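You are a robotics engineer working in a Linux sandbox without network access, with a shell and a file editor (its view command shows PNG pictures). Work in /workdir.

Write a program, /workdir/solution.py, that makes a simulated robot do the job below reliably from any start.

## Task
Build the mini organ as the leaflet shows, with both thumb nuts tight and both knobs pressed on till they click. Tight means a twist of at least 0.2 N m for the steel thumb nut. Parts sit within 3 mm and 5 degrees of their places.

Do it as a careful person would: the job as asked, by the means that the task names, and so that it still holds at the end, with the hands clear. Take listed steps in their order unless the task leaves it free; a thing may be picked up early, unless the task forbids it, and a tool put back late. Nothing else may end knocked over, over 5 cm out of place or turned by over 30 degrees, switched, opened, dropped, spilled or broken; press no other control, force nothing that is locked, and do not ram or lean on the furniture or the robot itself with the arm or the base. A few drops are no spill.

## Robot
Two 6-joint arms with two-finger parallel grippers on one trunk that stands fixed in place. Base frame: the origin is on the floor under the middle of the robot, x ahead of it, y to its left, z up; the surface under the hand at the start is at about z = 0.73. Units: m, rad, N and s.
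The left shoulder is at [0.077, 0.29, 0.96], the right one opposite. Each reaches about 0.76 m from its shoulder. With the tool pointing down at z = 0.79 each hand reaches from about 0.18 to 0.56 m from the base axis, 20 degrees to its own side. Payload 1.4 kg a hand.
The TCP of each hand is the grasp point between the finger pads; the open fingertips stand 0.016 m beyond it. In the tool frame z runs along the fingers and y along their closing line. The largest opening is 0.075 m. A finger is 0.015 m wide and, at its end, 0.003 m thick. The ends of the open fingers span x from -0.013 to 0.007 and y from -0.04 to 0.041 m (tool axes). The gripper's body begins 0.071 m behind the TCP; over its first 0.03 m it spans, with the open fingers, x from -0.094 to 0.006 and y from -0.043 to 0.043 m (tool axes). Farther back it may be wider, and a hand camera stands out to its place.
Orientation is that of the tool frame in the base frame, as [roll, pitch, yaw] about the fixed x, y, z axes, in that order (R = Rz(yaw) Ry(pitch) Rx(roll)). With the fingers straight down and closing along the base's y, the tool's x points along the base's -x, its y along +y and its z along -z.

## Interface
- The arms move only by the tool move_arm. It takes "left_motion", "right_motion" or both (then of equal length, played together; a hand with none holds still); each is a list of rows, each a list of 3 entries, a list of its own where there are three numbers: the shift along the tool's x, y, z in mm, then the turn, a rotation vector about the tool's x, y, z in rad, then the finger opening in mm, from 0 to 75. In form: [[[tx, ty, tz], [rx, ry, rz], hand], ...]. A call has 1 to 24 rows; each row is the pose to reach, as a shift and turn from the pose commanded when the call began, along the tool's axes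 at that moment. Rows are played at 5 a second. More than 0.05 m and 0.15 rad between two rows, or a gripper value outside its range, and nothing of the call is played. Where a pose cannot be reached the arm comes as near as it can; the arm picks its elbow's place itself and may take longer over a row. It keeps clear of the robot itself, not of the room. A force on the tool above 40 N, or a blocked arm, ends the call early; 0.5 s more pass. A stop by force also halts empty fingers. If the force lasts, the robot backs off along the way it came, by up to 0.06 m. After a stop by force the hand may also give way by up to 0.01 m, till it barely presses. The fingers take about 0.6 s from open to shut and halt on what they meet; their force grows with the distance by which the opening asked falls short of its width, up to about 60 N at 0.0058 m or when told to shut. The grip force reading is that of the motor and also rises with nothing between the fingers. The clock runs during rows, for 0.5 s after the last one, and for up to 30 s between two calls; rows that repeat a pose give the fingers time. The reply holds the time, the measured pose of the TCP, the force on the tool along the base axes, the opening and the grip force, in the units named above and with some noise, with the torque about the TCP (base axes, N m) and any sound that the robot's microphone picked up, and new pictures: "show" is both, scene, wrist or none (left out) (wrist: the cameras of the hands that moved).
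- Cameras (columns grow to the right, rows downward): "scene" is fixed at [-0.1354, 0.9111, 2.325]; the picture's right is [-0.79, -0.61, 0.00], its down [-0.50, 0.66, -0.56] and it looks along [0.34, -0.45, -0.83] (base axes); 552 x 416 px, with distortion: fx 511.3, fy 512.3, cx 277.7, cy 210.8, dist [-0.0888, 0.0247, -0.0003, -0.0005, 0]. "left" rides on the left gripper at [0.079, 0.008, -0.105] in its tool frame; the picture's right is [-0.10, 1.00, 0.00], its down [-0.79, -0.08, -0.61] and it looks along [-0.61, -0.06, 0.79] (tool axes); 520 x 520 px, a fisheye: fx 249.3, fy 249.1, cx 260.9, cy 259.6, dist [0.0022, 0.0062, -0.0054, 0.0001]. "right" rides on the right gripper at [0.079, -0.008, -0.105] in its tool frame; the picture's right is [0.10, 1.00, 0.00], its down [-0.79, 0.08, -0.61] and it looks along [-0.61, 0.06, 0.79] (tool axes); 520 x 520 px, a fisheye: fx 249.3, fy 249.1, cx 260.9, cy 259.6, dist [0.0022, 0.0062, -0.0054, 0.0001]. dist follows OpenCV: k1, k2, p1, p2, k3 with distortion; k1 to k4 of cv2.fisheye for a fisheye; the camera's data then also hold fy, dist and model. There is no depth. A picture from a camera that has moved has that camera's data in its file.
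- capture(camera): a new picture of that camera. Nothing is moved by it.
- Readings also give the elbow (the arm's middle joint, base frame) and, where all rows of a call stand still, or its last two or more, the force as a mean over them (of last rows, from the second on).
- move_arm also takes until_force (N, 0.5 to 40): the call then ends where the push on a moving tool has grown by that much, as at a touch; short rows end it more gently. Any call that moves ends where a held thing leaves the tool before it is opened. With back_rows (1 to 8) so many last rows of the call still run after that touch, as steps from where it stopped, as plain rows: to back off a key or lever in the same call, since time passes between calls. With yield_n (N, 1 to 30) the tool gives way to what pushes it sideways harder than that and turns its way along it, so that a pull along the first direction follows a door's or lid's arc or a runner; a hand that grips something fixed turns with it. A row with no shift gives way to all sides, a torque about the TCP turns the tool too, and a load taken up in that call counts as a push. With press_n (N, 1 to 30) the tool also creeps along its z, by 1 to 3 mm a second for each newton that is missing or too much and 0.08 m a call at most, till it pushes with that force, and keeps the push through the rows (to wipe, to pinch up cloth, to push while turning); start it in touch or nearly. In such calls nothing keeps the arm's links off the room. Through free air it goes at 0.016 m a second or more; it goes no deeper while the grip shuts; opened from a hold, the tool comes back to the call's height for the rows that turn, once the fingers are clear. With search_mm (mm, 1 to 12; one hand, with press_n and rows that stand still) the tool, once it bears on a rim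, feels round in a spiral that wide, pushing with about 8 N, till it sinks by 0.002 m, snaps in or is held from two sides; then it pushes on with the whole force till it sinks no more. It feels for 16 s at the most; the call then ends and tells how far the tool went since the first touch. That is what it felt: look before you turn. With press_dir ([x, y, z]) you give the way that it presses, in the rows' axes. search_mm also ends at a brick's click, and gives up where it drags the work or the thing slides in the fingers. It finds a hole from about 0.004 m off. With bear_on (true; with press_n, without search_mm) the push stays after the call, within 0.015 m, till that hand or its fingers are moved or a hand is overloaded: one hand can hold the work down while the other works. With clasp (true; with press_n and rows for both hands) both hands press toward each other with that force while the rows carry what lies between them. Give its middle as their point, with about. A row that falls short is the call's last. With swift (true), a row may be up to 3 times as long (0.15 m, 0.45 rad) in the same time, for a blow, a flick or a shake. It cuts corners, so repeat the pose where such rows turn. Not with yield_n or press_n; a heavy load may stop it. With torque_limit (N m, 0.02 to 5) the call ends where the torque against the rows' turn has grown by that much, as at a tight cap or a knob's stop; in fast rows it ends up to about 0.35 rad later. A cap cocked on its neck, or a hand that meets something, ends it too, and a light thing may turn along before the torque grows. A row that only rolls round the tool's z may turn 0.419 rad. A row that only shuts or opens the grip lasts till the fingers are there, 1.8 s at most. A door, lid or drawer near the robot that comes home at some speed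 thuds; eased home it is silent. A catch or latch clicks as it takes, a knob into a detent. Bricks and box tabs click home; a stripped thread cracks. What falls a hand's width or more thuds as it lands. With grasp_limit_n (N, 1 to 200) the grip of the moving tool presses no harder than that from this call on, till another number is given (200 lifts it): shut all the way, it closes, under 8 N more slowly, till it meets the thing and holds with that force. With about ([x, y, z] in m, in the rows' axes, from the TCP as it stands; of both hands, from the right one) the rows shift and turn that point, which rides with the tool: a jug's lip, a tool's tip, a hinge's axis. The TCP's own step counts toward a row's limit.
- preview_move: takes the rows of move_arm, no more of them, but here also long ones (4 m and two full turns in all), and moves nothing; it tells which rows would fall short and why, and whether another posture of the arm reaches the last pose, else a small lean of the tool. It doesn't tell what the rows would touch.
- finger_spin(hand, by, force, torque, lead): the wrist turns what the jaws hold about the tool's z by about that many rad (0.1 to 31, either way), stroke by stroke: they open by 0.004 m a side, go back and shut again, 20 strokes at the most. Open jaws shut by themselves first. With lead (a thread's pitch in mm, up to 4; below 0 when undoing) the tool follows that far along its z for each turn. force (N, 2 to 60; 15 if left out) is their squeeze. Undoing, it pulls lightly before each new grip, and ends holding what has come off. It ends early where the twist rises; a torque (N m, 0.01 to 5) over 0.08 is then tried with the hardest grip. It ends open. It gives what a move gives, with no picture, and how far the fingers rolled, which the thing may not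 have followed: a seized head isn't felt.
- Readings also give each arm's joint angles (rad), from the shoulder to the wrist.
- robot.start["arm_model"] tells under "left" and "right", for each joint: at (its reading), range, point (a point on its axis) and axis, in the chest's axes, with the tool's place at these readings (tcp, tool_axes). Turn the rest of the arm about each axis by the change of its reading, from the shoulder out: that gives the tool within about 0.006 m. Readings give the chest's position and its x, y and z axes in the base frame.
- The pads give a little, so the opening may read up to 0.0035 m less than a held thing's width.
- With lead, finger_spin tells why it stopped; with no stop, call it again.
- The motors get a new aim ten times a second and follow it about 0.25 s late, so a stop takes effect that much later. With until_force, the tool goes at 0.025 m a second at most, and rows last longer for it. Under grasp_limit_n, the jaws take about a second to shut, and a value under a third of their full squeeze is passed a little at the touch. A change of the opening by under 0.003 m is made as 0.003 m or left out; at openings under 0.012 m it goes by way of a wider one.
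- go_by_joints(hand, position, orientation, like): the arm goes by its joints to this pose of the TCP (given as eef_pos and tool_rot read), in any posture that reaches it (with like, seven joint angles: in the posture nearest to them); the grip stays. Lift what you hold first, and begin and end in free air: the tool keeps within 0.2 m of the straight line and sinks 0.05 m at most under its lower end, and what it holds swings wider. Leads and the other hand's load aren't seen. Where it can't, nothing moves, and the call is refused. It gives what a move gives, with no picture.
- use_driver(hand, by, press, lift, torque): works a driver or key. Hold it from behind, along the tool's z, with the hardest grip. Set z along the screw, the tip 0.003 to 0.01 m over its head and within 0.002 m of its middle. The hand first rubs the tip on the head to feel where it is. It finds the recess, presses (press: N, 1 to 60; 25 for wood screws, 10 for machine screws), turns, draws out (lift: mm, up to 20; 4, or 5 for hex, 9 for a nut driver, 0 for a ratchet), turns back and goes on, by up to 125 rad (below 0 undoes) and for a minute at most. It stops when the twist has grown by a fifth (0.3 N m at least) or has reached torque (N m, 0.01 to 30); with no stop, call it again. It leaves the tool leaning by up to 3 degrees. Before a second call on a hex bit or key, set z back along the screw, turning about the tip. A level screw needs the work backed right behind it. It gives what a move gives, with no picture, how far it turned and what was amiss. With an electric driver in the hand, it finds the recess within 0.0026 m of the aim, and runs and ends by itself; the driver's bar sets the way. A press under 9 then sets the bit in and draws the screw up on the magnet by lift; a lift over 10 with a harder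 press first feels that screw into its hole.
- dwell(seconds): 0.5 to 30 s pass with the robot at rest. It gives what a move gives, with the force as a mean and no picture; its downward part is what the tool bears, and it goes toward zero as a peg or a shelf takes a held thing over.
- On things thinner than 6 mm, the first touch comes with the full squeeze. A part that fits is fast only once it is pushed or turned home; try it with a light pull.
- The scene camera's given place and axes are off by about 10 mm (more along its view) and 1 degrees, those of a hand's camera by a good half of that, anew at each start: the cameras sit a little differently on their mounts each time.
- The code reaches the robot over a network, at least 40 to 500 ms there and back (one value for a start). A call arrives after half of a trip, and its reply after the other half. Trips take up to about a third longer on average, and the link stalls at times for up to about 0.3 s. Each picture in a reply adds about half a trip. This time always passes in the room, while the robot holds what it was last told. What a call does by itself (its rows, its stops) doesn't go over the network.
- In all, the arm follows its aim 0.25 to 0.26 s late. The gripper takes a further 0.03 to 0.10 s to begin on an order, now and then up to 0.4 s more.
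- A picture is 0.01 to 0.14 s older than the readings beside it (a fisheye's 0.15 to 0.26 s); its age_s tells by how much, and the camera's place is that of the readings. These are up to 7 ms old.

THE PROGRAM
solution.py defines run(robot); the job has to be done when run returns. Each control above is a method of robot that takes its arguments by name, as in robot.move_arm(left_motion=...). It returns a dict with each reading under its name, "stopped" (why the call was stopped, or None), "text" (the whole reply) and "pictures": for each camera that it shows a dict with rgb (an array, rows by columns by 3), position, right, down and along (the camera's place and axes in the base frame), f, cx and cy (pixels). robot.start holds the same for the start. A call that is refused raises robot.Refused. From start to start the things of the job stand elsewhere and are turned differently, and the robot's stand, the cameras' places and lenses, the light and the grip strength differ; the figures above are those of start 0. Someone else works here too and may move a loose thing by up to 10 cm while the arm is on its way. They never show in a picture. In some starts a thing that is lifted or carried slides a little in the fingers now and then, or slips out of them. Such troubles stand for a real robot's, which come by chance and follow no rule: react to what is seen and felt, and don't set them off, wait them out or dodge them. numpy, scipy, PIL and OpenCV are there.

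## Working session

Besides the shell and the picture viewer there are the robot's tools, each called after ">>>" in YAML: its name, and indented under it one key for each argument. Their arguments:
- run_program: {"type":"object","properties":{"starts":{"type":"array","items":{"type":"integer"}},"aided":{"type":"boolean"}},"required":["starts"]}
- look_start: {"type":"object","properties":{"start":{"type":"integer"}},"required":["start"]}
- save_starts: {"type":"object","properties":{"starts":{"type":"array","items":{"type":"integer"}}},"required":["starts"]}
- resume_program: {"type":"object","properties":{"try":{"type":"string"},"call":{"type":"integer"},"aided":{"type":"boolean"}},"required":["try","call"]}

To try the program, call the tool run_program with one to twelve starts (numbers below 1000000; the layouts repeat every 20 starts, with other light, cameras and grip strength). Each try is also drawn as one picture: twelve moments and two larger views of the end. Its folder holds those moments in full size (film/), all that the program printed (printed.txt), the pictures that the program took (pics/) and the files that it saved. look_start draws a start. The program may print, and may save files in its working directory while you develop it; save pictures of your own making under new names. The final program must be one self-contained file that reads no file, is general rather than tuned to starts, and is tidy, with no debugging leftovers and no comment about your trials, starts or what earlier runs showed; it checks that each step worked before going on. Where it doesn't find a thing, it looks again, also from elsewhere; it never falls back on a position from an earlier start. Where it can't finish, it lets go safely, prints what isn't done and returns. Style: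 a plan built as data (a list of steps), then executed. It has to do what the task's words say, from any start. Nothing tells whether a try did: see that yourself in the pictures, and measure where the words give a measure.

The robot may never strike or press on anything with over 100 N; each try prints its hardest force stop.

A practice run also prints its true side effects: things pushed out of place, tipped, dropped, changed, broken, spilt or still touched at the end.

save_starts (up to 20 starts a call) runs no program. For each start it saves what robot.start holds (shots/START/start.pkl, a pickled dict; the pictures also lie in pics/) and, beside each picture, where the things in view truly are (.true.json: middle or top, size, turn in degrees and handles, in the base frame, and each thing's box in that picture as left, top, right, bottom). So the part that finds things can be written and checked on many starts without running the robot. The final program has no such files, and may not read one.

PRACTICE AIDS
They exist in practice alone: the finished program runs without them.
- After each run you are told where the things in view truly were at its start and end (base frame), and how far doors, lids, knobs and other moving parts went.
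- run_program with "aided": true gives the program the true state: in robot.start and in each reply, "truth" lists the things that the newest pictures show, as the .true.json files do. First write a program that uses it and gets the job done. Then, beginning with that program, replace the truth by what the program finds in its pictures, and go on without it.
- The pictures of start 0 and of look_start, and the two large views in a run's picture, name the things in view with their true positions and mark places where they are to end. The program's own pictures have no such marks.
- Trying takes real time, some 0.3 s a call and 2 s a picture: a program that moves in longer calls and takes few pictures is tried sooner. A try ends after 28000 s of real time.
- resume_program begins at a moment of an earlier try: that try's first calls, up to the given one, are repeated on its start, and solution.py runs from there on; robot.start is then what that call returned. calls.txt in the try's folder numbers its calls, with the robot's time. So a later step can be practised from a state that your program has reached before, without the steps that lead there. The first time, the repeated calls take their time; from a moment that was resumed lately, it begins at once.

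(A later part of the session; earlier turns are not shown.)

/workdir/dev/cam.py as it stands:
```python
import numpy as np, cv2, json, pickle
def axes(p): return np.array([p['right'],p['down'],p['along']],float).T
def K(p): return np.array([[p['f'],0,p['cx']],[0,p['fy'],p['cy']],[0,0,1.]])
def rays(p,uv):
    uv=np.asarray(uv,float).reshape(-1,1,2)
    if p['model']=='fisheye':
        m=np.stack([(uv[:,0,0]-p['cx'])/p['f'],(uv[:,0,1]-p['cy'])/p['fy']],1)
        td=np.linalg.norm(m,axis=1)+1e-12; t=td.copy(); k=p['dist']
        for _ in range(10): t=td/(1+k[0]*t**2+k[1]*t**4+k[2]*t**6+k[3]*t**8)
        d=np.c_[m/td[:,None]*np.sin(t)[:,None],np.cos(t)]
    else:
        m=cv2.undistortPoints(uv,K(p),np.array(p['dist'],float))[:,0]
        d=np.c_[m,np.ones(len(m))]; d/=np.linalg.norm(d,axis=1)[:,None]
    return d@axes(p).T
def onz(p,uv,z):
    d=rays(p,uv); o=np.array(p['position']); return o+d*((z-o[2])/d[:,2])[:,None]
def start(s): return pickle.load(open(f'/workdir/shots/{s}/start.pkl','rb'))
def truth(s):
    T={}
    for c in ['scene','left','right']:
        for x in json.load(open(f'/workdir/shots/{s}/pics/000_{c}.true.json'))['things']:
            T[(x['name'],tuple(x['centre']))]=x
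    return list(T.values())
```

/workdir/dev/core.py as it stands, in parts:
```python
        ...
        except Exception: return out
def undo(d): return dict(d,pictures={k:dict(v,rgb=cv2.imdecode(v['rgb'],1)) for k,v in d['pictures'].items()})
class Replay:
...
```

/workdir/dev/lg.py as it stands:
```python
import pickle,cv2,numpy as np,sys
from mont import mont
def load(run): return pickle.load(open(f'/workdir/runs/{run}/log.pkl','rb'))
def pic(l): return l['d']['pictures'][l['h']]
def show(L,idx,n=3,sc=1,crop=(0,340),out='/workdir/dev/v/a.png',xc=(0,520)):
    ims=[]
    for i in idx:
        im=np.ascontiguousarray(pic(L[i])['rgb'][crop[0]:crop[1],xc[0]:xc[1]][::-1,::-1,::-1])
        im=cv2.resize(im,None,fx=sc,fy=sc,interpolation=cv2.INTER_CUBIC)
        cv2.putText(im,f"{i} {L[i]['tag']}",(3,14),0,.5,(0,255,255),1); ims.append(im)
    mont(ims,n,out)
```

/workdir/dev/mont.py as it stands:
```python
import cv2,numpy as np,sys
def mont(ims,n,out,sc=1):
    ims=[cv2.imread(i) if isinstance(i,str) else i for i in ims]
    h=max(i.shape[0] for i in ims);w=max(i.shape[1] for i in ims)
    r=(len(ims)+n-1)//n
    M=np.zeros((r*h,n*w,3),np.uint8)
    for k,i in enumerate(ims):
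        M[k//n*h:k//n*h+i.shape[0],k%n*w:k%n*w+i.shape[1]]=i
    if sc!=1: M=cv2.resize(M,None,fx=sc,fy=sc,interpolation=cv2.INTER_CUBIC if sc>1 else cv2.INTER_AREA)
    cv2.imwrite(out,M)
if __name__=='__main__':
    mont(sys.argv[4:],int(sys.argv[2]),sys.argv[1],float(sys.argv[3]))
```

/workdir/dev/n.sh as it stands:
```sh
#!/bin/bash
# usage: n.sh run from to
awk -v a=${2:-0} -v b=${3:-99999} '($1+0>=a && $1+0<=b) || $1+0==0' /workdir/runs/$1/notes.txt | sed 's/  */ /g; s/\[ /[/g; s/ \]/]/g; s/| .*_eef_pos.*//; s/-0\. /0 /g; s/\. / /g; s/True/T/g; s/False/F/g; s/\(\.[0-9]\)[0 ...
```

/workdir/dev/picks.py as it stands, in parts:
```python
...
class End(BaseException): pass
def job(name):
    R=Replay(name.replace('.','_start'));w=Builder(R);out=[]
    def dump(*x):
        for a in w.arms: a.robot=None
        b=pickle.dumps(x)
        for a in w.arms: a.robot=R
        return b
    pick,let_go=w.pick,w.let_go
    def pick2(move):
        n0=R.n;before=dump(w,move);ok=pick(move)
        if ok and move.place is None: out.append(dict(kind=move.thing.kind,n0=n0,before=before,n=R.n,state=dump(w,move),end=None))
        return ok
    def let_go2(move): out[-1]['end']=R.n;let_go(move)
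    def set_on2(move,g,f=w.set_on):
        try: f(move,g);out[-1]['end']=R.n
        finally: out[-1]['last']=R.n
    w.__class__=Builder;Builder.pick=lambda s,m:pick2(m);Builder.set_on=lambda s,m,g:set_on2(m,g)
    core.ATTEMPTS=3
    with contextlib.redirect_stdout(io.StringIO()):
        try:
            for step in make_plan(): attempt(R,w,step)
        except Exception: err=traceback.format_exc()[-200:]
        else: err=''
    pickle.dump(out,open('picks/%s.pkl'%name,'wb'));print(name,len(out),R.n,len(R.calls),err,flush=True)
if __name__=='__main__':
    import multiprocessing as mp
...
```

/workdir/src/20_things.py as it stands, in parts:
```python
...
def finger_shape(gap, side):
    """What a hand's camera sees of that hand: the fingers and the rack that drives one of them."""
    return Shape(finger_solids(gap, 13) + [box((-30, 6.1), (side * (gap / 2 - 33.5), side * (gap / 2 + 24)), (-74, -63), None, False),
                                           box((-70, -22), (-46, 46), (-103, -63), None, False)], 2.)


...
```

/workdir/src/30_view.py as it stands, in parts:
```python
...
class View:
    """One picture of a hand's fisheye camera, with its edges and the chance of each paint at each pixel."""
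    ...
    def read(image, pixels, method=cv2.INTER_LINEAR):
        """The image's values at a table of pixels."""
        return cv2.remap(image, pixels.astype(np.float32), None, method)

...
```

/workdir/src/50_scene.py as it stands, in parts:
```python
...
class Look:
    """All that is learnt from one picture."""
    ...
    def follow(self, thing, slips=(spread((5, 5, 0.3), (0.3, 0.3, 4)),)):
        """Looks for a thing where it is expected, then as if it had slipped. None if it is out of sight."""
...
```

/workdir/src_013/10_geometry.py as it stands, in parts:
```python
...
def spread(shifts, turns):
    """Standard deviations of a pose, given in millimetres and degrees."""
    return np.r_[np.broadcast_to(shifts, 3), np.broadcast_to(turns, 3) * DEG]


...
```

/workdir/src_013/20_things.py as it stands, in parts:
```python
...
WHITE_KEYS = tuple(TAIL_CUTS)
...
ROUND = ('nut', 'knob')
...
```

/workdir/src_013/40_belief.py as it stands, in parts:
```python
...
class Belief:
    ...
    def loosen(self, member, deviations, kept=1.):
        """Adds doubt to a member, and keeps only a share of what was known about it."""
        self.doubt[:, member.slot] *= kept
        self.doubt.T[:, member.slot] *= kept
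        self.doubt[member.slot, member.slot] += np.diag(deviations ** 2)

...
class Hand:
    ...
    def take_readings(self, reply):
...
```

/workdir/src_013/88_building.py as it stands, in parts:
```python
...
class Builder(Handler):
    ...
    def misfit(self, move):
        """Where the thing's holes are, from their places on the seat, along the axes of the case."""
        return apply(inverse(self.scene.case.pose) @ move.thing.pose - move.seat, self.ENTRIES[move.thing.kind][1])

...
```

```bash
cd /workdir/dev; cat /tmp/picks.log; W=125 ./n.sh 013_start42 0 9999 | grep -A26 "STEP put black key 2" | grep -v " pick "; W=125 ./n.sh 013_start57 0 9999 | grep -A60 "STEP put black key 1" | grep -v " pick "
```

```text
013.57 21 443 446 
013.54 20 560 562 
013.58 19 649 649 elf.name + '_motion': rows}, **options)
  File "/workdir/dev/core.py", line 34, in call
    s.n+=1;return undo(s.calls[s.n][4])
                       ~~~~~~~^^^^^
IndexError: list index out of range

013.59 23 633 642 
013.42 21 579 581 
013.50 24 588 590 
013.56 20 434 437 
013.49 20 571 574 
013.46 20 451 453 
013.43 20 479 481 
245 663 STEP put black key 2 on its pins
245 663 PLAN ('black key', [505.0, -249.0], 'right', 'cost 0.6', [0.0, 0.0, 18.0], 'pitch 10', F)
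250 676 shut [0.9 0 0.2 0.2 -0.1 0.2] gap 9.7 of 10.3 53.0
252 683 carry TT [1 0.5 -1.7 1.4 -0.2 0.9] at [3 0.3 52.5 1.8 -0.6 0.7]
253 685 carry TT [1.5 0.3 -1.9 1.1 -0.6 0.8] at [-0.1 -0.5 22.9 -0.1 -0.2 0.1]
254 687 carry TT [1.7 0.4 -2.1 1.4 -0.7 0.7] at [0.1 -0.5 19.3 0.2 -0.1 -0.1]
254 687 NOT ON black key [0.1 -0.6 19.3 0.1 -0.4 19.2]
256 690 carry TT [1.9 0.4 -2.2 1.4 -0.9 0.6] at [0.7 -0.6 23.9 0 -0.1 -0.1]
257 692 carry TT [1.9 0.5 -2.2 1.5 -0.8 0.6] at [0.7 -0.5 19 0.2 -0.3 -0.1]
257 692 NOT ON black key [0.7 -0.6 19.1 0.7 -0.4 18.7]
259 696 carry TT [2 0.5 -2.4 1.5 -0.9 0.7] at [1.1 -0.1 24.4 -0.1 0.2 -0.1]
260 698 carry TT [2.1 0.5 -2.5 1.5 -0.9 0.6] at [1 -0.3 19 0.1 0 -0.1]
261 700 carry TT [2 0.6 -2.6 1.6 -0.8 0.6] at [2.4 0.2 0.9 -0.2 0 -0.1]
263 703 SEATED black key T [0.2 -1.1 0.1 -0.1 0.4 -0.4]
263 703 STEP put black key 3 on its pins
263 703 PLAN ('black key', [386.0, -205.0], 'right', 'cost 0.1', [0.0, 0.0, 18.0], 'pitch 5', F)
267 713 shut [-0.8 -0.1 -0.9 0.1 -0.2 -0.1] gap 9.7 of 10.3 52.9
268 718 carry TT [1.6 -1.7 0.7 -3.1 -0.4 0.3] at [0.7 -0.9 48.8 -3.2 -0.2 0.3]
269 720 carry TT [2 -2.2 0.3 -3.9 -0.7 -0.1] at [1.2 -0.5 25.2 -0.8 -0.5 -0.3]
270 721 carry TT [2.4 -2.8 0.1 -5.3 -1.1 0.] at [0.3 -1.1 24.2 -1.4 -0.5 0.3]
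271 723 carry TT [2.5 -3.7 0.3 -7.2 -1.2 0.1] at [-0.5 -1.1 23.3 -2 0 0.2]
272 725 carry TT [2.5 -4.4 0.5 -9 -1.1 0.2] at [-0.1 -1.2 22.8 -2 0 0.4]
273 726 carry TT [2.5 -4.5 0.5 -9.3 -1.2 0.3] at [-0.2 -1.3 20.1 -0.3 -0.1 0.1]
167 491 STEP put black key 1 on its pins
167 491 PLAN ('black key', [337.0, -104.0], 'left', 'cost 0.8', [0.0, 0.0, 18.0], 'pitch 5', F)
171 501 shut [0 -0.9 -0.1 0.1 0.1 0.1] gap 9.6 of 10.3 59.4
172 506 carry TT [0.8 0.3 0.2 -0.2 0.2 0.1] at [0.1 -0.4 48.4 0 0 -0.1]
173 509 carry TT [0.8 0.2 -0.2 -0.1 0.5 -0.] at [0 -0.1 25.5 0.1 0.4 -0.2]
174 510 carry TT [1.5 -0.5 -0.3 -1.5 -0.3 -0.3] at [0.9 -0.6 13.7 -1.4 -0.7 -0.4]
175 513 carry TT [1.9 -0.9 -0.7 -2.1 -0.6 -0.4] at [1.2 -1.1 -1.6 -1.2 -0.3 -0.1]
177 517 SEATED black key T [0.1 0.8 -0.1 -0.1 0.3 -0.2]
177 517 STEP put black key 2 on its pins
177 517 PLAN ('black key', [336.0, -151.0], 'right', 'cost 1.1', [0.0, 0.0, 19.0], 'pitch 20', F)
182 531 shut [1.5 -0.6 0.9 0.2 0.3 0.1] gap 9.6 of 10.3 59.9
183 537 carry TT [-0.6 -0.5 -0.9 -0.6 0.4 -0.1] at [0.5 0.6 50.2 -0.2 0 -0.3]
184 539 carry TT [-1.9 -0.7 0.4 -0.1 0.8 -0.1] at [-0.5 0.7 27.4 0.4 0.3 0.1]
185 541 carry TT [-2 -0.4 0.8 0.1 0.5 0.1] at [-0.9 0 14.5 0 -0.1 0.3]
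186 543 carry TT [-2.2 -0.3 0.9 0.5 0.6 0.1] at [-1 0.3 1.6 0.2 0.2 0.1]
188 547 SEATED black key T [-0.4 -0.3 1.2 0.5 -0.5 0.7]
188 547 STEP put black key 3 on its pins
188 547 PLAN ('black key', [336.0, -200.0], 'right', 'cost 0.4', [0.0, 0.0, 18.0], 'pitch 10', F)
192 558 shut [-0.8 -0.6 -0.6 0.1 0 -0.2] gap 9.6 of 10.3 60.1
193 563 carry TT [-0.4 -0.6 2.5 -0.5 1.4 0.5] at [-2.3 -0.2 48.7 -0.6 1.8 0.4]
194 566 carry TT [-0.6 -0.5 2.4 -0.4 1.7 0.4] at [0.3 0.1 26.4 0.3 0.2 -0.2]
195 568 carry TT [-0.7 -0.5 3 -0.2 1.4 0.5] at [0.8 0.9 21.4 0.4 -0.6 0.1]
195 568 NOT ON black key [0.8 1 21.7 0.8 0.8 20.9]
197 572 carry TT [-0.7 -0.4 2.6 0 1.7 0.4] at [-0.2 0.3 26.1 0.2 0.2 0.]
198 574 carry TT [-1 -0.5 3.6 -0.3 1.4 0.7] at [-1.2 -0.7 14.5 -0.3 -0.1 0.4]
199 576 carry TT [-1.4 -0.6 4.1 0.1 1.6 1.2] at [-1.4 -0.1 3.1 0.3 0 0.5]
201 580 SEATED black key T [-0.2 -0.8 0.3 0.5 -0.6 -0.2]
201 580 STEP put black key 4 on its pins
201 580 PLAN ('black key', [413.0, -232.0], 'right', 'cost 0.1', [0.0, 0.0, 18.0], 'pitch 5', F)
206 593 shut [-0.6 -0.7 0 0 -0.1 -0.3] gap 9.6 of 10.3 60.5
209 602 carry TT [1.7 -0.1 -0.5 0.1 0 0.2] at [1.6 -1.5 45.6 0 0.2 -0.1]
210 604 carry TT [2 0 -0.5 0.2 -0.4 0.3] at [0.5 -0.4 25.9 0.1 -0.3 0.1]
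211 606 carry TT [1.6 0.1 0.1 0.8 -0.1 0.4] at [0.1 0.7 17.3 0.7 0.1 0.2]
212 608 carry TT [0.3 -0.1 1.6 0.7 0.8 0.6] at [-1 0.9 17 -0.1 0.7 0.4]
212 608 NOT ON black key [-1 1.1 16.6 -1 0.5 17.6]
214 612 carry TT [-0.1 -0.2 2.1 0.3 1 0.6] at [0.2 0.5 26.5 -0.2 -0.1 0.1]
215 614 carry TT [-0.4 -0.6 2.6 0 1.3 1.1] at [1 0.9 22.3 -0.2 0 0.6]
215 614 NOT ON black key [1 1.2 22.3 1 0.4 22.3]
217 618 carry TT [-0.5 -0.4 2.7 0.1 1.3 0.7] at [1.4 0.4 24.8 0.1 -0.2 -0.2]
218 620 carry TT [-0.9 -0.4 3.2 0.4 1.6 0.7] at [1.5 0.9 23 0.6 0.2 -0.]
218 620 NOT ON black key [1.5 0.9 22.9 1.5 0.9 23.1]
220 624 carry TT [-0.4 -0.2 2.5 0.4 1.2 0.5] at [0.5 -0.4 24.1 0.1 -0.1 -0.3]
221 626 carry TT [-0.2 -0.3 2.2 0.2 1.1 0.5] at [-1.2 0.1 24 -0.3 0 -0.]
222 628 carry TT [-1.7 -0.6 3.4 -0.1 0.9 0.8] at [-2.8 0.4 19.8 -0.1 -0.3 0.4]
222 628 NOT ON black key [-2.8 0.6 20 -2.8 0.1 19.5]
224 632 carry TT [-2.2 -1 4.1 -0.6 1 1.2] at [-0.9 0.8 26.9 -0.7 0.2 0.4]
225 634 carry TT [-2.5 -1.3 4.5 -0.7 1.2 1.6] at [0.1 1.1 24.4 -0.4 0.2 0.6]
225 634 NOT ON black key [0.1 1.4 24.3 0.1 0.6 24.5]
227 637 carry TT [-3.1 -1.2 5.1 -1.1 1.6 1.1] at [-1.1 -0.2 25.5 -0.3 0.3 -0.3]
228 639 carry TT [-2.5 -0.4 4.4 -0.5 1.2 1.1] at [0.4 -0.3 24.2 0.3 -0.2 0.1]
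229 642 carry TT [-2.2 -0.6 4.1 -0.5 1 0.9] at [1 -0.3 23.5 0.6 -0.7 -0.2]
229 642 NOT ON black key [1 -0.4 23.9 1 -0.2 22.9]
230 644 STUCK the black key does not go on
```

```bash
cd /workdir/dev; cat > h1.py <<'E'
"""variants of the in-hand filter: misfit when the thing is on its pins"""
from core import *
import core,io,contextlib,copy
cv2.setNumThreads(1)
KINDS=os.environ.get('KINDS','black key').split(',')
exec(open(os.environ.get('VAR','h1v.py')).read())
def job(name):
    calls=Replay(name.replace('.','_start')).calls;out=[]
    for p in pickle.load(open('picks/%s.pkl'%name,'rb')):
        if not p['end'] or not any(k in p['kind'] for k in KINDS): continue
        views={};res={}
        for vn,f in VARIANTS.items():
            w,move=pickle.loads(p['state']);a=move.arm;t=move.thing;k=0;f(w,move,None,-1)
            for c in calls[p['n']+1:p['end']+1]:
                if a.name+'_motion' not in c[3]: continue
                d=c[4];a.take_readings(d)
                if not d['pictures']: continue
                if c[1] not in views: views[c[1]]=View(undo(d)['pictures'][a.name],a.balance,a.camera)
                L=Look.__new__(Look);L.scene,L.belief,L.hand,L.view=w.scene,w.belief,a,views[c[1]];L.fingers=finger_shape(round(a.gap),a.side);L.matches,L.found={},set()
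                L.follow(w.scene.case);f(w,move,L,k);k+=1
                for o in w.scene.things:
                    if o.kind=='cover' and o.parent is w.scene.case: L.follow(o,(spread(.5,.3),))
            m=w.misfit(move);res[vn]=np.r_[m[0,0],m[0,1],m[-1,1],m[:,2].mean(),k]
        out.append((name,p['n'],p['kind'],res))
    return out
if __name__=='__main__':
    import multiprocessing as mp
    O=sum(mp.Pool(2,maxtasksperchild=1).map(job,[f[6:-4] for f in sorted(glob.glob('picks/*.pkl'))],1),[])
    pickle.dump(O,open('/tmp/h1.pkl','wb'))
    for kind in sorted({o[2] if o[2] not in WHITE_KEYS else 'white' for o in O}):
        S=[o for o in O if o[2]==kind or kind=='white' and o[2] in WHITE_KEYS];print(kind,len(S))
        for vn in VARIANTS:
            A=np.array([o[3][vn] for o in S])[:,:4];md=np.median(A,0);print('  %-14s'%vn,'median',md,'mad',np.median(abs(A-md),0)*1.48,'rms',np.sqrt((A**2).mean(0)),'p90',np.percentile(abs(A),90,axis=0))
    if os.environ.get('ALL'):
        for o in O: print(o[0],o[1],*[o[3][v][:4].round(1) for v in list(VARIANTS)[:4]],o[3][list(VARIANTS)[0]][4])
E
cat > h1v.py <<'E'
def cur(w,m,L,k):
    if L: w.belief.loosen(m.thing,spread((0.15,0.15,0.6),.3) if m.thing.kind in ROUND else spread(.5,.5));L.follow(m.thing,(spread((1.5,1.5,3),3),spread(5,8)))
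def frozen(w,m,L,k): pass
def rigid(w,m,L,k):
    if L: L.follow(m.thing,())
def first(w,m,L,k):
    if k==0: L.follow(m.thing,())
VARIANTS=dict(cur=cur,frozen=frozen,rigid=rigid,first=first)
E
cat > slim.py <<'E'
from core import *
for f in glob.glob('picks/*.pkl'):
    P=pickle.load(open(f,'rb'))
    for p in P:
        p.pop('before',None);w,m=pickle.loads(p['state']);w.scene.mat.cells=w.scene.mat.votes=None
        for a in w.arms: a.reply=None
        p['state']=pickle.dumps((w,m))
    pickle.dump(P,open(f,'wb'))
E
python slim.py; du -sh picks; time ALL=1 python h1.py
```

```text
87M	picks
black key 48
  cur            median [-0.19  0.03 -0.44  1.07] mad [1.12 0.71 0.72 1.81] rms [1.12 0.61 0.74 1.98] p90 [1.71 0.98 1.07 3.21]
  frozen         median [ 0.15 -0.09  0.35  0.13] mad [0.61 0.69 0.56 0.64] rms [0.64 0.56 0.76 0.98] p90 [0.95 0.83 1.35 1.27]
  rigid          median [0.24 0.05 0.03 0.94] mad [0.74 0.56 0.6  1.31] rms [0.79 0.6  0.55 1.53] p90 [1.27 1.07 0.85 2.38]
  first          median [ 0.38 -0.05  0.01  0.47] mad [0.58 0.65 0.68 1.02] rms [0.69 0.61 0.56 1.28] p90 [0.97 1.05 0.87 2.09]
013.42 236 [ 1.1  1.1  0.3 -1. ] [ 0.4 -0.5 -0.  -0.1] [ 1.3  1.2  0.3 -0.8] [ 0.8  1.2  0.3 -0.5] 6.0
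013.42 250 [2.4 0.1 0.2 0.8] [-0.6 -0.8  0.2  3.3] [2.1 0.1 0.  1.4] [ 0.9  0.1 -0.1  2.3] 8.0
013.42 313 [ 1.7  0.6  0.7 -0.9] [ 0.  -0.5  0.4  0.7] [ 1.7  0.7  0.7 -0.8] [ 1.2  0.8  0.6 -0.3] 10.0
013.42 331 [ 1.7  0.7  0.7 -1.5] [-0.1 -0.2  0.5  0.7] [ 1.6  0.6  0.8 -1.4] [ 1.   0.6  0.8 -0.8] 10.0
013.42 349 [ 0.5 -0.3 -0.  -0.1] [0.5 0.5 1.8 0. ] [ 0.7  0.1  0.9 -0.3] [ 0.5 -0.1  0.9 -0.1] 4.0
013.43 201 [-0.4 -0.9 -1.   2.8] [ 1.4 -0.6  0.   1.8] [ 0.3 -0.5 -0.6  2.8] [ 1.  -0.5 -0.7  2.4] 6.0
013.43 213 [-0.2 -0.4 -0.9  0.5] [ 0.9 -0.8  0.5 -0.2] [ 0.6 -1.  -0.   0.3] [ 0.8 -1.  -0.   0.1] 4.0
013.43 224 [-0.2 -0.2  0.6  2.5] [0.6 0.5 1.6 0.7] [0.2 0.  0.8 1.9] [ 0.4 -0.   0.9  1.4] 4.0
013.43 235 [-1.  -0.7 -0.5  2.2] [-0.  -0.2  0.7 -0. ] [ 0.1 -0.5 -0.2  1. ] [ 0.5 -0.5 -0.1  0.3] 4.0
013.43 252 [-0.5  0.  -0.3  2.4] [ 0.7  0.8  1.1 -0.2] [ 0.5  0.2 -0.1  1.1] [1.  0.2 0.  0.3] 5.0
013.46 198 [ 0.6 -1.  -1.1  0.3] [ 0.9 -1.  -0.5  0.4] [ 0.9 -1.1 -0.4 -0.1] [ 0.7 -1.1 -0.5 -0. ] 4.0
013.46 208 [-0.2  0.1 -0.7  0.6] [-0.2 -0.4 -0.1  0.2] [ 0.1 -0.2  0.1  0.2] [ 0.1 -0.3  0.   0. ] 4.0
013.46 219 [-0.3  0.3  0.6  1.1] [ 0.1 -0.3 -0.  -0.1] [0.3 0.1 0.3 0.4] [ 0.7 -0.   0.1 -0.3] 5.0
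013.46 230 [0.7 0.1 0.7 1.1] [ 1.5  0.4  1.  -0. ] [0.9 0.1 0.5 0.6] [ 1.  -0.   0.5  0.4] 4.0
013.46 251 [-0.9  0.4  0.5  2.2] [ 0.7  1.1  1.3 -0.3] [-0.4  0.4  0.7  1.1] [0.  0.5 0.9 0.6] 4.0
013.49 212 [ 0.3 -0.1 -0.5  4. ] [-0.1  0.7 -0.5  3.6] [ 0.1 -0.1 -0.2  4.2] [ 0.1 -0.1 -0.2  4.1] 4.0
013.49 224 [-2.3 -0.  -1.3  0.6] [-1.2 -0.6 -1.1 -0.2] [-1.7 -0.4 -0.9  0.6] [-1.5 -0.3 -0.9  0.5] 5.0
013.49 237 [-1.6  0.6 -0.7  2.4] [ 0.2  0.1  0.3 -0.2] [-1.   0.4  0.5  2. ] [-0.8  0.5  0.5  1.9] 4.0
013.49 249 [-1.2  0.5  0.4  2.4] [0.3 0.9 0.7 0.2] [-0.4  0.4  0.1  2.2] [-0.3  0.3 -0.   2. ] 4.0
013.50 185 [ 0.3 -0.5  0.4  0.5] [ 1.  -0.4  0.1  0.3] [-0.6 -0.6 -0.4  2.5] [ 0.3 -0.4 -0.2  1.1] 10.0
013.50 202 [-0.8 -0.1 -0.9  3.2] [ 1.  -0.1  0.3  0.3] [ 0.3 -0.2 -0.2  1.7] [ 1.  -0.3 -0.1  0.6] 5.0
013.50 215 [0.4 0.4 0.3 0.2] [0.6 0.5 0.6 0.6] [0.3 0.4 0.1 1.1] [ 0.3  0.3 -0.1  0.9] 4.0
013.50 227 [-0.2 -0.4 -0.7  2.4] [ 0.4 -0.3 -0.   0.4] [ 0.2 -0.3 -0.4  1.7] [ 0.6 -0.3 -0.3  1. ] 5.0
013.54 161 [-1.3 -0.9 -1.   2.3] [-0.9 -0.7 -0.6  0.5] [-1.3 -1.1 -1.   2.3] [-1.4 -1.1 -1.1  2.2] 13.0
013.54 193 [-1.5 -0.2 -1.3  3.3] [-0.3 -0.1 -0.  -0.3] [-1.  -0.4 -0.7  2.7] [-0.8 -0.5 -0.8  2.3] 5.0
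013.54 204 [-1.  -0.4 -1.1  4.4] [0.8 0.7 1.  0.7] [0.3 0.1 0.4 2.3] [0.6 0.3 0.7 1.7] 7.0
013.54 256 [-0.6  0.4 -0.3  0.9] [-0.3 -0.   0.1 -0.2] [-0.5 -0.1 -0.   0.6] [-0.4 -0.2 -0.   0.4] 4.0
013.54 276 [-1.4 -0.7 -0.5  4.2] [1.1 0.6 0.7 0.6] [0.4 0.4 0.6 1.9] [0.7 0.4 0.6 1.5] 6.0
013.56 160 [ 1.5 -0.5 -0.9 -0.5] [-0.3 -1.1 -0.5  0.8] [ 0.2 -1.4 -0.8  0.9] [ 0.  -1.4 -0.8  1. ] 8.0
013.56 178 [ 0.4 -0.7 -0.5 -0.7] [-0.5 -0.5  0.   0.3] [-0.  -1.  -0.8 -0.3] [-0.2 -0.9 -0.8 -0. ] 5.0
013.56 191 [ 0.   0.6 -0.2 -0.1] [-0.2  0.2  0.4  0.3] [ 0.5  0.4  0.4 -0.2] [ 0.5  0.4  0.6 -0.2] 6.0
013.56 203 [0.7 1.1 1.6 0.3] [-0.3 -0.2  0.4  1.3] [0.5 1.3 1.5 0.3] [0.3 1.  1.3 0.5] 19.0
013.56 243 [1.9 1.4 1.1 0.2] [-0.2 -0.2 -0.   2.4] [0.7 0.3 0.1 1.6] [0.6 0.3 0.1 1.7] 4.0
013.57 171 [ 1.2 -1.1 -1.  -1.5] [-0.8  0.  -0.4 -0.7] [ 0.3  0.3 -0.3 -0.8] [-0.1  0.4 -0.3 -0.4] 4.0
013.57 182 [-1.   0.1  0.   1.7] [-0.   0.6  0.6 -0.7] [ 0.9 -0.6 -0.1 -0.8] [ 0.9 -0.1  0.2 -0.9] 4.0
013.57 192 [-1.4  0.2 -0.6  3.1] [ 0.8  0.1  1.1 -0.4] [-0.6 -0.2  0.1  1.8] [-0.1 -0.1  0.1  1.4] 6.0
013.57 238 [ 0.6  0.4 -0.3 -0.2] [ 0.4  0.   0.4 -0.6] [ 0.8  0.5  0.3 -0.5] [ 0.7  0.5  0.4 -0.6] 4.0
013.57 258 [ 0.4  0.5 -0.4 -0.2] [-0.2  0.6  0.8 -1. ] [ 0.6  0.7  0.8 -0.8] [ 0.5  0.7  0.8 -0.9] 4.0
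013.58 366 [-0.3 -0.4 -0.6  1.6] [-0.9 -0.3 -1.5  1.3] [-0.8 -0.2 -0.4  2. ] [-0.8 -0.1 -0.5  1.9] 7.0
013.58 381 [ 0.4 -0.6 -0.2 -0.6] [ 0.5 -0.2  0.6 -0.2] [-0.7 -1.1 -0.5  0.5] [-0.3 -1.3 -0.6  0.3] 20.0
013.58 412 [-2.8  0.7  0.2  4.4] [0.7 0.4 1.2 0.7] [-0.7  0.6  0.3  2.9] [0.3 0.7 0.6 1.4] 22.0
013.58 445 [-0.9  0.  -0.6  1. ] [ 0.5 -0.7  0.1 -0.9] [-0.6 -0.3 -0.4  0.5] [-0.6 -0.6 -0.5  0.4] 6.0
013.58 468 [1.3 0.1 0.1 1.3] [0.9 0.8 1.5 1.1] [1.2 0.3 0.4 1.7] [0.9 0.4 0.4 2.1] 5.0
013.59 272 [ 1.6 -0.9 -1.  -1.6] [ 0.1  0.6 -0.4 -0.4] [ 0.9 -0.8 -0.4 -0.9] [ 0.8 -0.6 -0.2 -0.9] 4.0
013.59 283 [-0.6 -0.1 -0.9  1.7] [-0.2 -0.2  0.2 -0.2] [ 0.  -0.2 -0.   0.8] [ 0.2 -0.1  0.   0.4] 4.0
013.59 295 [-0.7 -0.8 -0.9  2.3] [ 0.3 -0.5 -0.4 -0.1] [-0.2 -0.6 -0.9  1.6] [ 0.4 -0.6 -0.8  0.8] 4.0
013.59 307 [-0.2  0.6 -0.7  0.7] [ 0.1  0.4  0.8 -0.4] [0.2 0.6 0.4 0.2] [0.2 0.5 0.4 0.1] 4.0
013.59 329 [-0.1  0.9  1.   1.2] [-0.1  1.2  1.4 -0.7] [-0.4  0.9  0.7  1.2] [-0.4  1.   0.7  1. ] 4.0
real	0m55.279s
user	1m35.242s
sys	0m4.677s
```

```bash
cd /workdir/dev; time KINDS="C/F,D/G,E/B,high,strip,board,cover,nut,knob" python h1.py; python - <<'E'
import pickle,numpy as np
np.set_printoptions(precision=1,suppress=True,linewidth=200)
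for o in pickle.load(open('/tmp/h1.pkl','rb')):
    r=o[3];d=r['cur']-r['frozen']
    if abs(d).max()>2.2 or o[2] in('nut','knob'): print(o[0],o[1],o[2],r['cur'],r['frozen'][:4],r['rigid'][:4])
E
```

```text
board 10
  cur            median [ 0.17 -0.02 -0.02  0.16] mad [0.2  0.48 0.48 0.23] rms [0.32 0.44 0.44 0.66] p90 [0.53 0.66 0.66 0.99]
  frozen         median [ 0.26  0.11  0.11 -0.39] mad [0.54 0.62 0.61 0.3 ] rms [0.59 0.57 0.57 0.61] p90 [0.94 0.83 0.83 1.02]
  rigid          median [0.21 0.01 0.01 0.12] mad [0.24 0.45 0.45 0.12] rms [0.31 0.4  0.4  0.66] p90 [0.46 0.52 0.52 0.95]
  first          median [ 0.21 -0.01 -0.01  0.07] mad [0.31 0.52 0.52 0.21] rms [0.32 0.42 0.42 0.63] p90 [0.53 0.51 0.51 0.85]
cover 10
  cur            median [ 0.03 -0.3  -0.3   1.76] mad [0.44 0.41 0.41 1.51] rms [0.41 0.6  0.6  2.41] p90 [0.52 0.77 0.77 3.65]
  frozen         median [ 0.16 -0.41 -0.4   2.97] mad [0.68 0.89 0.85 2.3 ] rms [0.62 0.77 0.76 4.08] p90 [1.11 1.33 1.33 7.33]
  rigid          median [ 0.27 -0.24 -0.24  2.86] mad [0.64 0.47 0.47 2.35] rms [0.57 0.67 0.66 4.05] p90 [1.01 0.99 0.94 7.29]
  first          median [ 0.3  -0.23 -0.23  2.8 ] mad [0.69 0.49 0.49 2.35] rms [0.57 0.66 0.66 4.03] p90 [1.01 0.98 0.94 7.29]
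knob 16
  cur            median [ 0.71 -0.1  -0.1   0.52] mad [0.5  0.84 0.84 0.55] rms [1.11 0.65 0.65 0.72] p90 [1.66 0.87 0.87 1.2 ]
  frozen         median [0.95 0.05 0.05 0.52] mad [0.59 0.56 0.56 0.34] rms [1.14 0.6  0.6  0.77] p90 [1.8  0.91 0.91 1.15]
  rigid          median [ 0.8  -0.12 -0.12  0.6 ] mad [0.53 0.89 0.89 0.41] rms [1.1  0.65 0.65 0.71] p90 [1.66 0.85 0.85 1.05]
  first          median [ 0.88 -0.03 -0.03  0.75] mad [0.5  0.9  0.9  0.46] rms [1.11 0.64 0.64 0.88] p90 [1.71 0.9  0.9  1.2 ]
nut 19
  cur            median [-0.02 -0.04 -0.04  5.44] mad [0.34 0.49 0.49 0.69] rms [0.34 0.46 0.46 5.5 ] p90 [0.51 0.78 0.78 6.26]
  frozen         median [-0.1   0.14  0.14  4.88] mad [0.55 0.57 0.57 0.7 ] rms [0.54 0.49 0.49 5.06] p90 [1.04 0.73 0.73 5.73]
  rigid          median [-0.01 -0.08 -0.08  5.32] mad [0.29 0.38 0.38 0.6 ] rms [0.31 0.41 0.41 5.42] p90 [0.46 0.67 0.67 6.01]
  first          median [-0.04  0.09  0.09  5.31] mad [0.41 0.4  0.4  0.66] rms [0.43 0.42 0.42 5.27] p90 [0.76 0.69 0.69 6.03]
strip 9
  cur            median [ 0.2   0.17  0.17 -0.53] mad [0.78 1.47 1.45 0.37] rms [0.68 1.04 1.04 1.22] p90 [1.06 1.51 1.52 2.  ]
  frozen         median [0.49 0.37 0.36 0.37] mad [0.16 1.21 1.2  1.09] rms [0.73 0.92 0.91 1.4 ] p90 [0.94 1.29 1.29 2.71]
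  rigid          median [ 0.28  0.17  0.17 -0.38] mad [0.94 1.18 1.18 0.32] rms [0.65 0.99 0.99 1.05] p90 [0.96 1.5  1.51 1.69]
  first          median [ 0.29  0.02  0.03 -0.21] mad [0.85 0.76 0.78 0.9 ] rms [0.64 0.89 0.89 1.04] p90 [0.9  1.45 1.46 1.92]
white 80
  cur            median [ 0.25 -0.14 -0.17  0.17] mad [0.5  0.31 0.3  0.73] rms [0.53 0.44 0.41 4.59] p90 [0.92 0.74 0.73 8.04]
  frozen         median [ 0.18  0.13 -0.56 -0.08] mad [0.64 0.41 0.48 0.91] rms [0.61 0.52 0.73 4.52] p90 [1.05 0.79 1.17 7.92]
  rigid          median [ 0.19 -0.11 -0.14  0.24] mad [0.45 0.3  0.31 0.66] rms [0.48 0.42 0.4  4.59] p90 [0.88 0.76 0.64 8.01]
  first          median [ 0.23 -0.06 -0.13  0.27] mad [0.44 0.34 0.32 0.74] rms [0.48 0.42 0.42 4.56] p90 [0.86 0.67 0.7  8.  ]
013.42 400 nut [-0.3 -0.3 -0.3  6.   5. ] [0.2 0.  0.  5.2] [-0.2 -0.2 -0.2  5.9]
013.42 478 nut [0.  0.6 0.6 5.8 8. ] [0.3 0.3 0.3 5.6] [0.  0.6 0.6 5.7]
013.42 553 knob [1.3 1.2 1.2 1.4 4. ] [1.4 0.9 0.9 0.4] [1.2 1.2 1.2 1.1]
013.42 570 knob [ 1.8 -0.8 -0.8  0.8  4. ] [ 2.  -0.9 -0.9  0.3] [ 1.9 -0.9 -0.9  0.6]
013.43 296 cover [-0.  -0.7 -0.7  0.8  5. ] [ 1.1 -1.  -1.   7.4] [ 1.  -0.9 -0.9  7.3]
013.43 310 nut [ 0.3 -0.1 -0.1  5.   6. ] [ 0.3 -0.6 -0.6  4.3] [ 0.3 -0.3 -0.3  4.8]
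013.43 375 nut [ 0.1  0.5  0.5  5.9 13. ] [-0.   0.9  0.9  5.4] [0.1 0.5 0.5 5.9]
013.43 450 knob [ 0.7 -0.  -0.   1.   5. ] [1.1 0.2 0.2 0.5] [ 0.6 -0.1 -0.1  1. ]
013.43 467 knob [0.6 0.7 0.7 0.3 6. ] [0.9 0.4 0.4 1. ] [0.5 0.8 0.8 0.4]
013.46 276 nut [-0.4 -0.6 -0.6  4.6  5. ] [-0.5 -0.4 -0.4  4.5] [-0.4 -0.6 -0.6  4.6]
013.46 340 nut [-0.1 -0.2 -0.2  5.4  5. ] [-0.1  0.1  0.1  4.7] [-0.1 -0.1 -0.1  5.2]
013.46 405 knob [ 1.4 -0.5 -0.5  0.3 11. ] [ 1.4 -0.5 -0.5  1.1] [ 1.4 -0.5 -0.5  0.6]
013.46 438 knob [0.7 0.4 0.4 0.2 8. ] [ 0.7  0.1  0.1 -1.1] [ 0.8  0.3  0.3 -0.1]
013.49 411 nut [-0.2 -0.  -0.   5.2  5. ] [-0.2 -0.2 -0.2  4.9] [-0.2 -0.1 -0.1  5.2]
013.49 472 nut [-0.   0.3  0.3  6.1  6. ] [-0.1  0.2  0.2  5.4] [-0.   0.2  0.2  5.6]
013.49 550 knob [ 1.  -0.8 -0.8  0.1  3. ] [ 1.  -0.9 -0.9  0.5] [ 1.  -0.8 -0.8  0.2]
013.49 562 knob [ 0.6  0.5  0.5 -0.1  3. ] [0.5 0.5 0.5 0. ] [0.6 0.5 0.5 0. ]
013.50 358 cover [ 0.9 -0.  -0.   0.4  5. ] [1.2 0.7 0.7 7.3] [1.2 0.7 0.7 7.3]
013.50 380 nut [0.1 0.4 0.4 5.5 5. ] [-0.2  0.2  0.2  4.6] [0.1 0.3 0.3 5.3]
013.50 498 nut [-0.8  0.   0.   6.4  7. ] [-1.   0.4  0.4  5.7] [-0.7  0.1  0.1  6.2]
013.50 567 knob [1.5 0.4 0.4 0.1 4. ] [1.7 0.  0.  0.4] [1.4 0.3 0.3 0.6]
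013.50 580 knob [1.1 0.4 0.4 0.5 4. ] [1.  0.3 0.3 0.7] [1.1 0.5 0.5 0.6]
013.54 305 nut [-0.3 -0.4 -0.4  5.   7. ] [-0.9 -0.5 -0.5  4.3] [-0.3 -0.4 -0.4  4.9]
013.54 392 nut [0.2 0.8 0.8 6.2 8. ] [0.1 0.7 0.7 6.3] [0.1 0.7 0.7 6.2]
013.54 465 knob [ 2.3 -0.7 -0.7  1.2 12. ] [ 1.9 -0.1 -0.1  1.3] [ 2.2 -0.6 -0.6  1.4]
013.56 266 nut [ 0.5 -0.1 -0.1  4.9 10. ] [ 0.3 -0.3 -0.3  4.5] [ 0.5 -0.2 -0.2  5. ]
013.56 343 nut [-0.1 -0.1 -0.1  5.1  9. ] [-1.1  0.2  0.2  4.8] [-0.2 -0.1 -0.1  5.2]
013.56 408 knob [ 0.3 -0.2 -0.2  0.5  3. ] [0.5 0.1 0.1 1.2] [ 0.4 -0.2 -0.2  1. ]
013.56 425 knob [0.3 0.8 0.8 0.6 4. ] [0.3 0.9 0.9 0.6] [0.3 0.8 0.8 0.6]
013.57 288 nut [ 0.4 -0.  -0.   5.   5. ] [ 0.3 -0.3 -0.3  4.8] [ 0.4 -0.1 -0.1  5. ]
013.57 347 nut [-0.3  0.9  0.9  5.4 11. ] [-0.6  1.2  1.2  5.1] [-0.3  0.9  0.9  5.5]
013.57 417 knob [ 0.4 -0.6 -0.6  0.6  3. ] [ 0.3 -0.3 -0.3  0.4] [ 0.4 -0.6 -0.6  0.7]
013.57 430 knob [ 0.7 -0.9 -0.9  1.2  5. ] [ 0.9 -1.2 -1.2  0.8] [ 0.7 -0.7 -0.7  0.8]
013.58 255 C/F key [ 0.2 -0.5 -0.1  0.2  5. ] [ 0.7  0.2 -0.4 -2.2] [ 0.1 -0.4 -0.1  0.1]
013.58 525 nut [0.2 1.  1.  6.3 8. ] [-0.  -0.2 -0.2  5.4] [0.  0.7 0.7 6. ]
013.59 357 nut [ 0.6 -0.4 -0.4  4.5  8. ] [ 0.5 -0.4 -0.4  4.1] [ 0.5 -0.4 -0.4  4.7]
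013.59 432 nut [-0.2  0.1  0.1  5.6  9. ] [-1.1  0.5  0.5  5.7] [-0.3  0.1  0.1  5.7]
013.59 513 knob [ 0.7 -0.7 -0.7  0.1  3. ] [ 0.7 -0.6 -0.6  0.2] [ 0.7 -0.7 -0.7  0.1]
real	1m56.995s
user	3m38.662s
sys	0m4.861s
```

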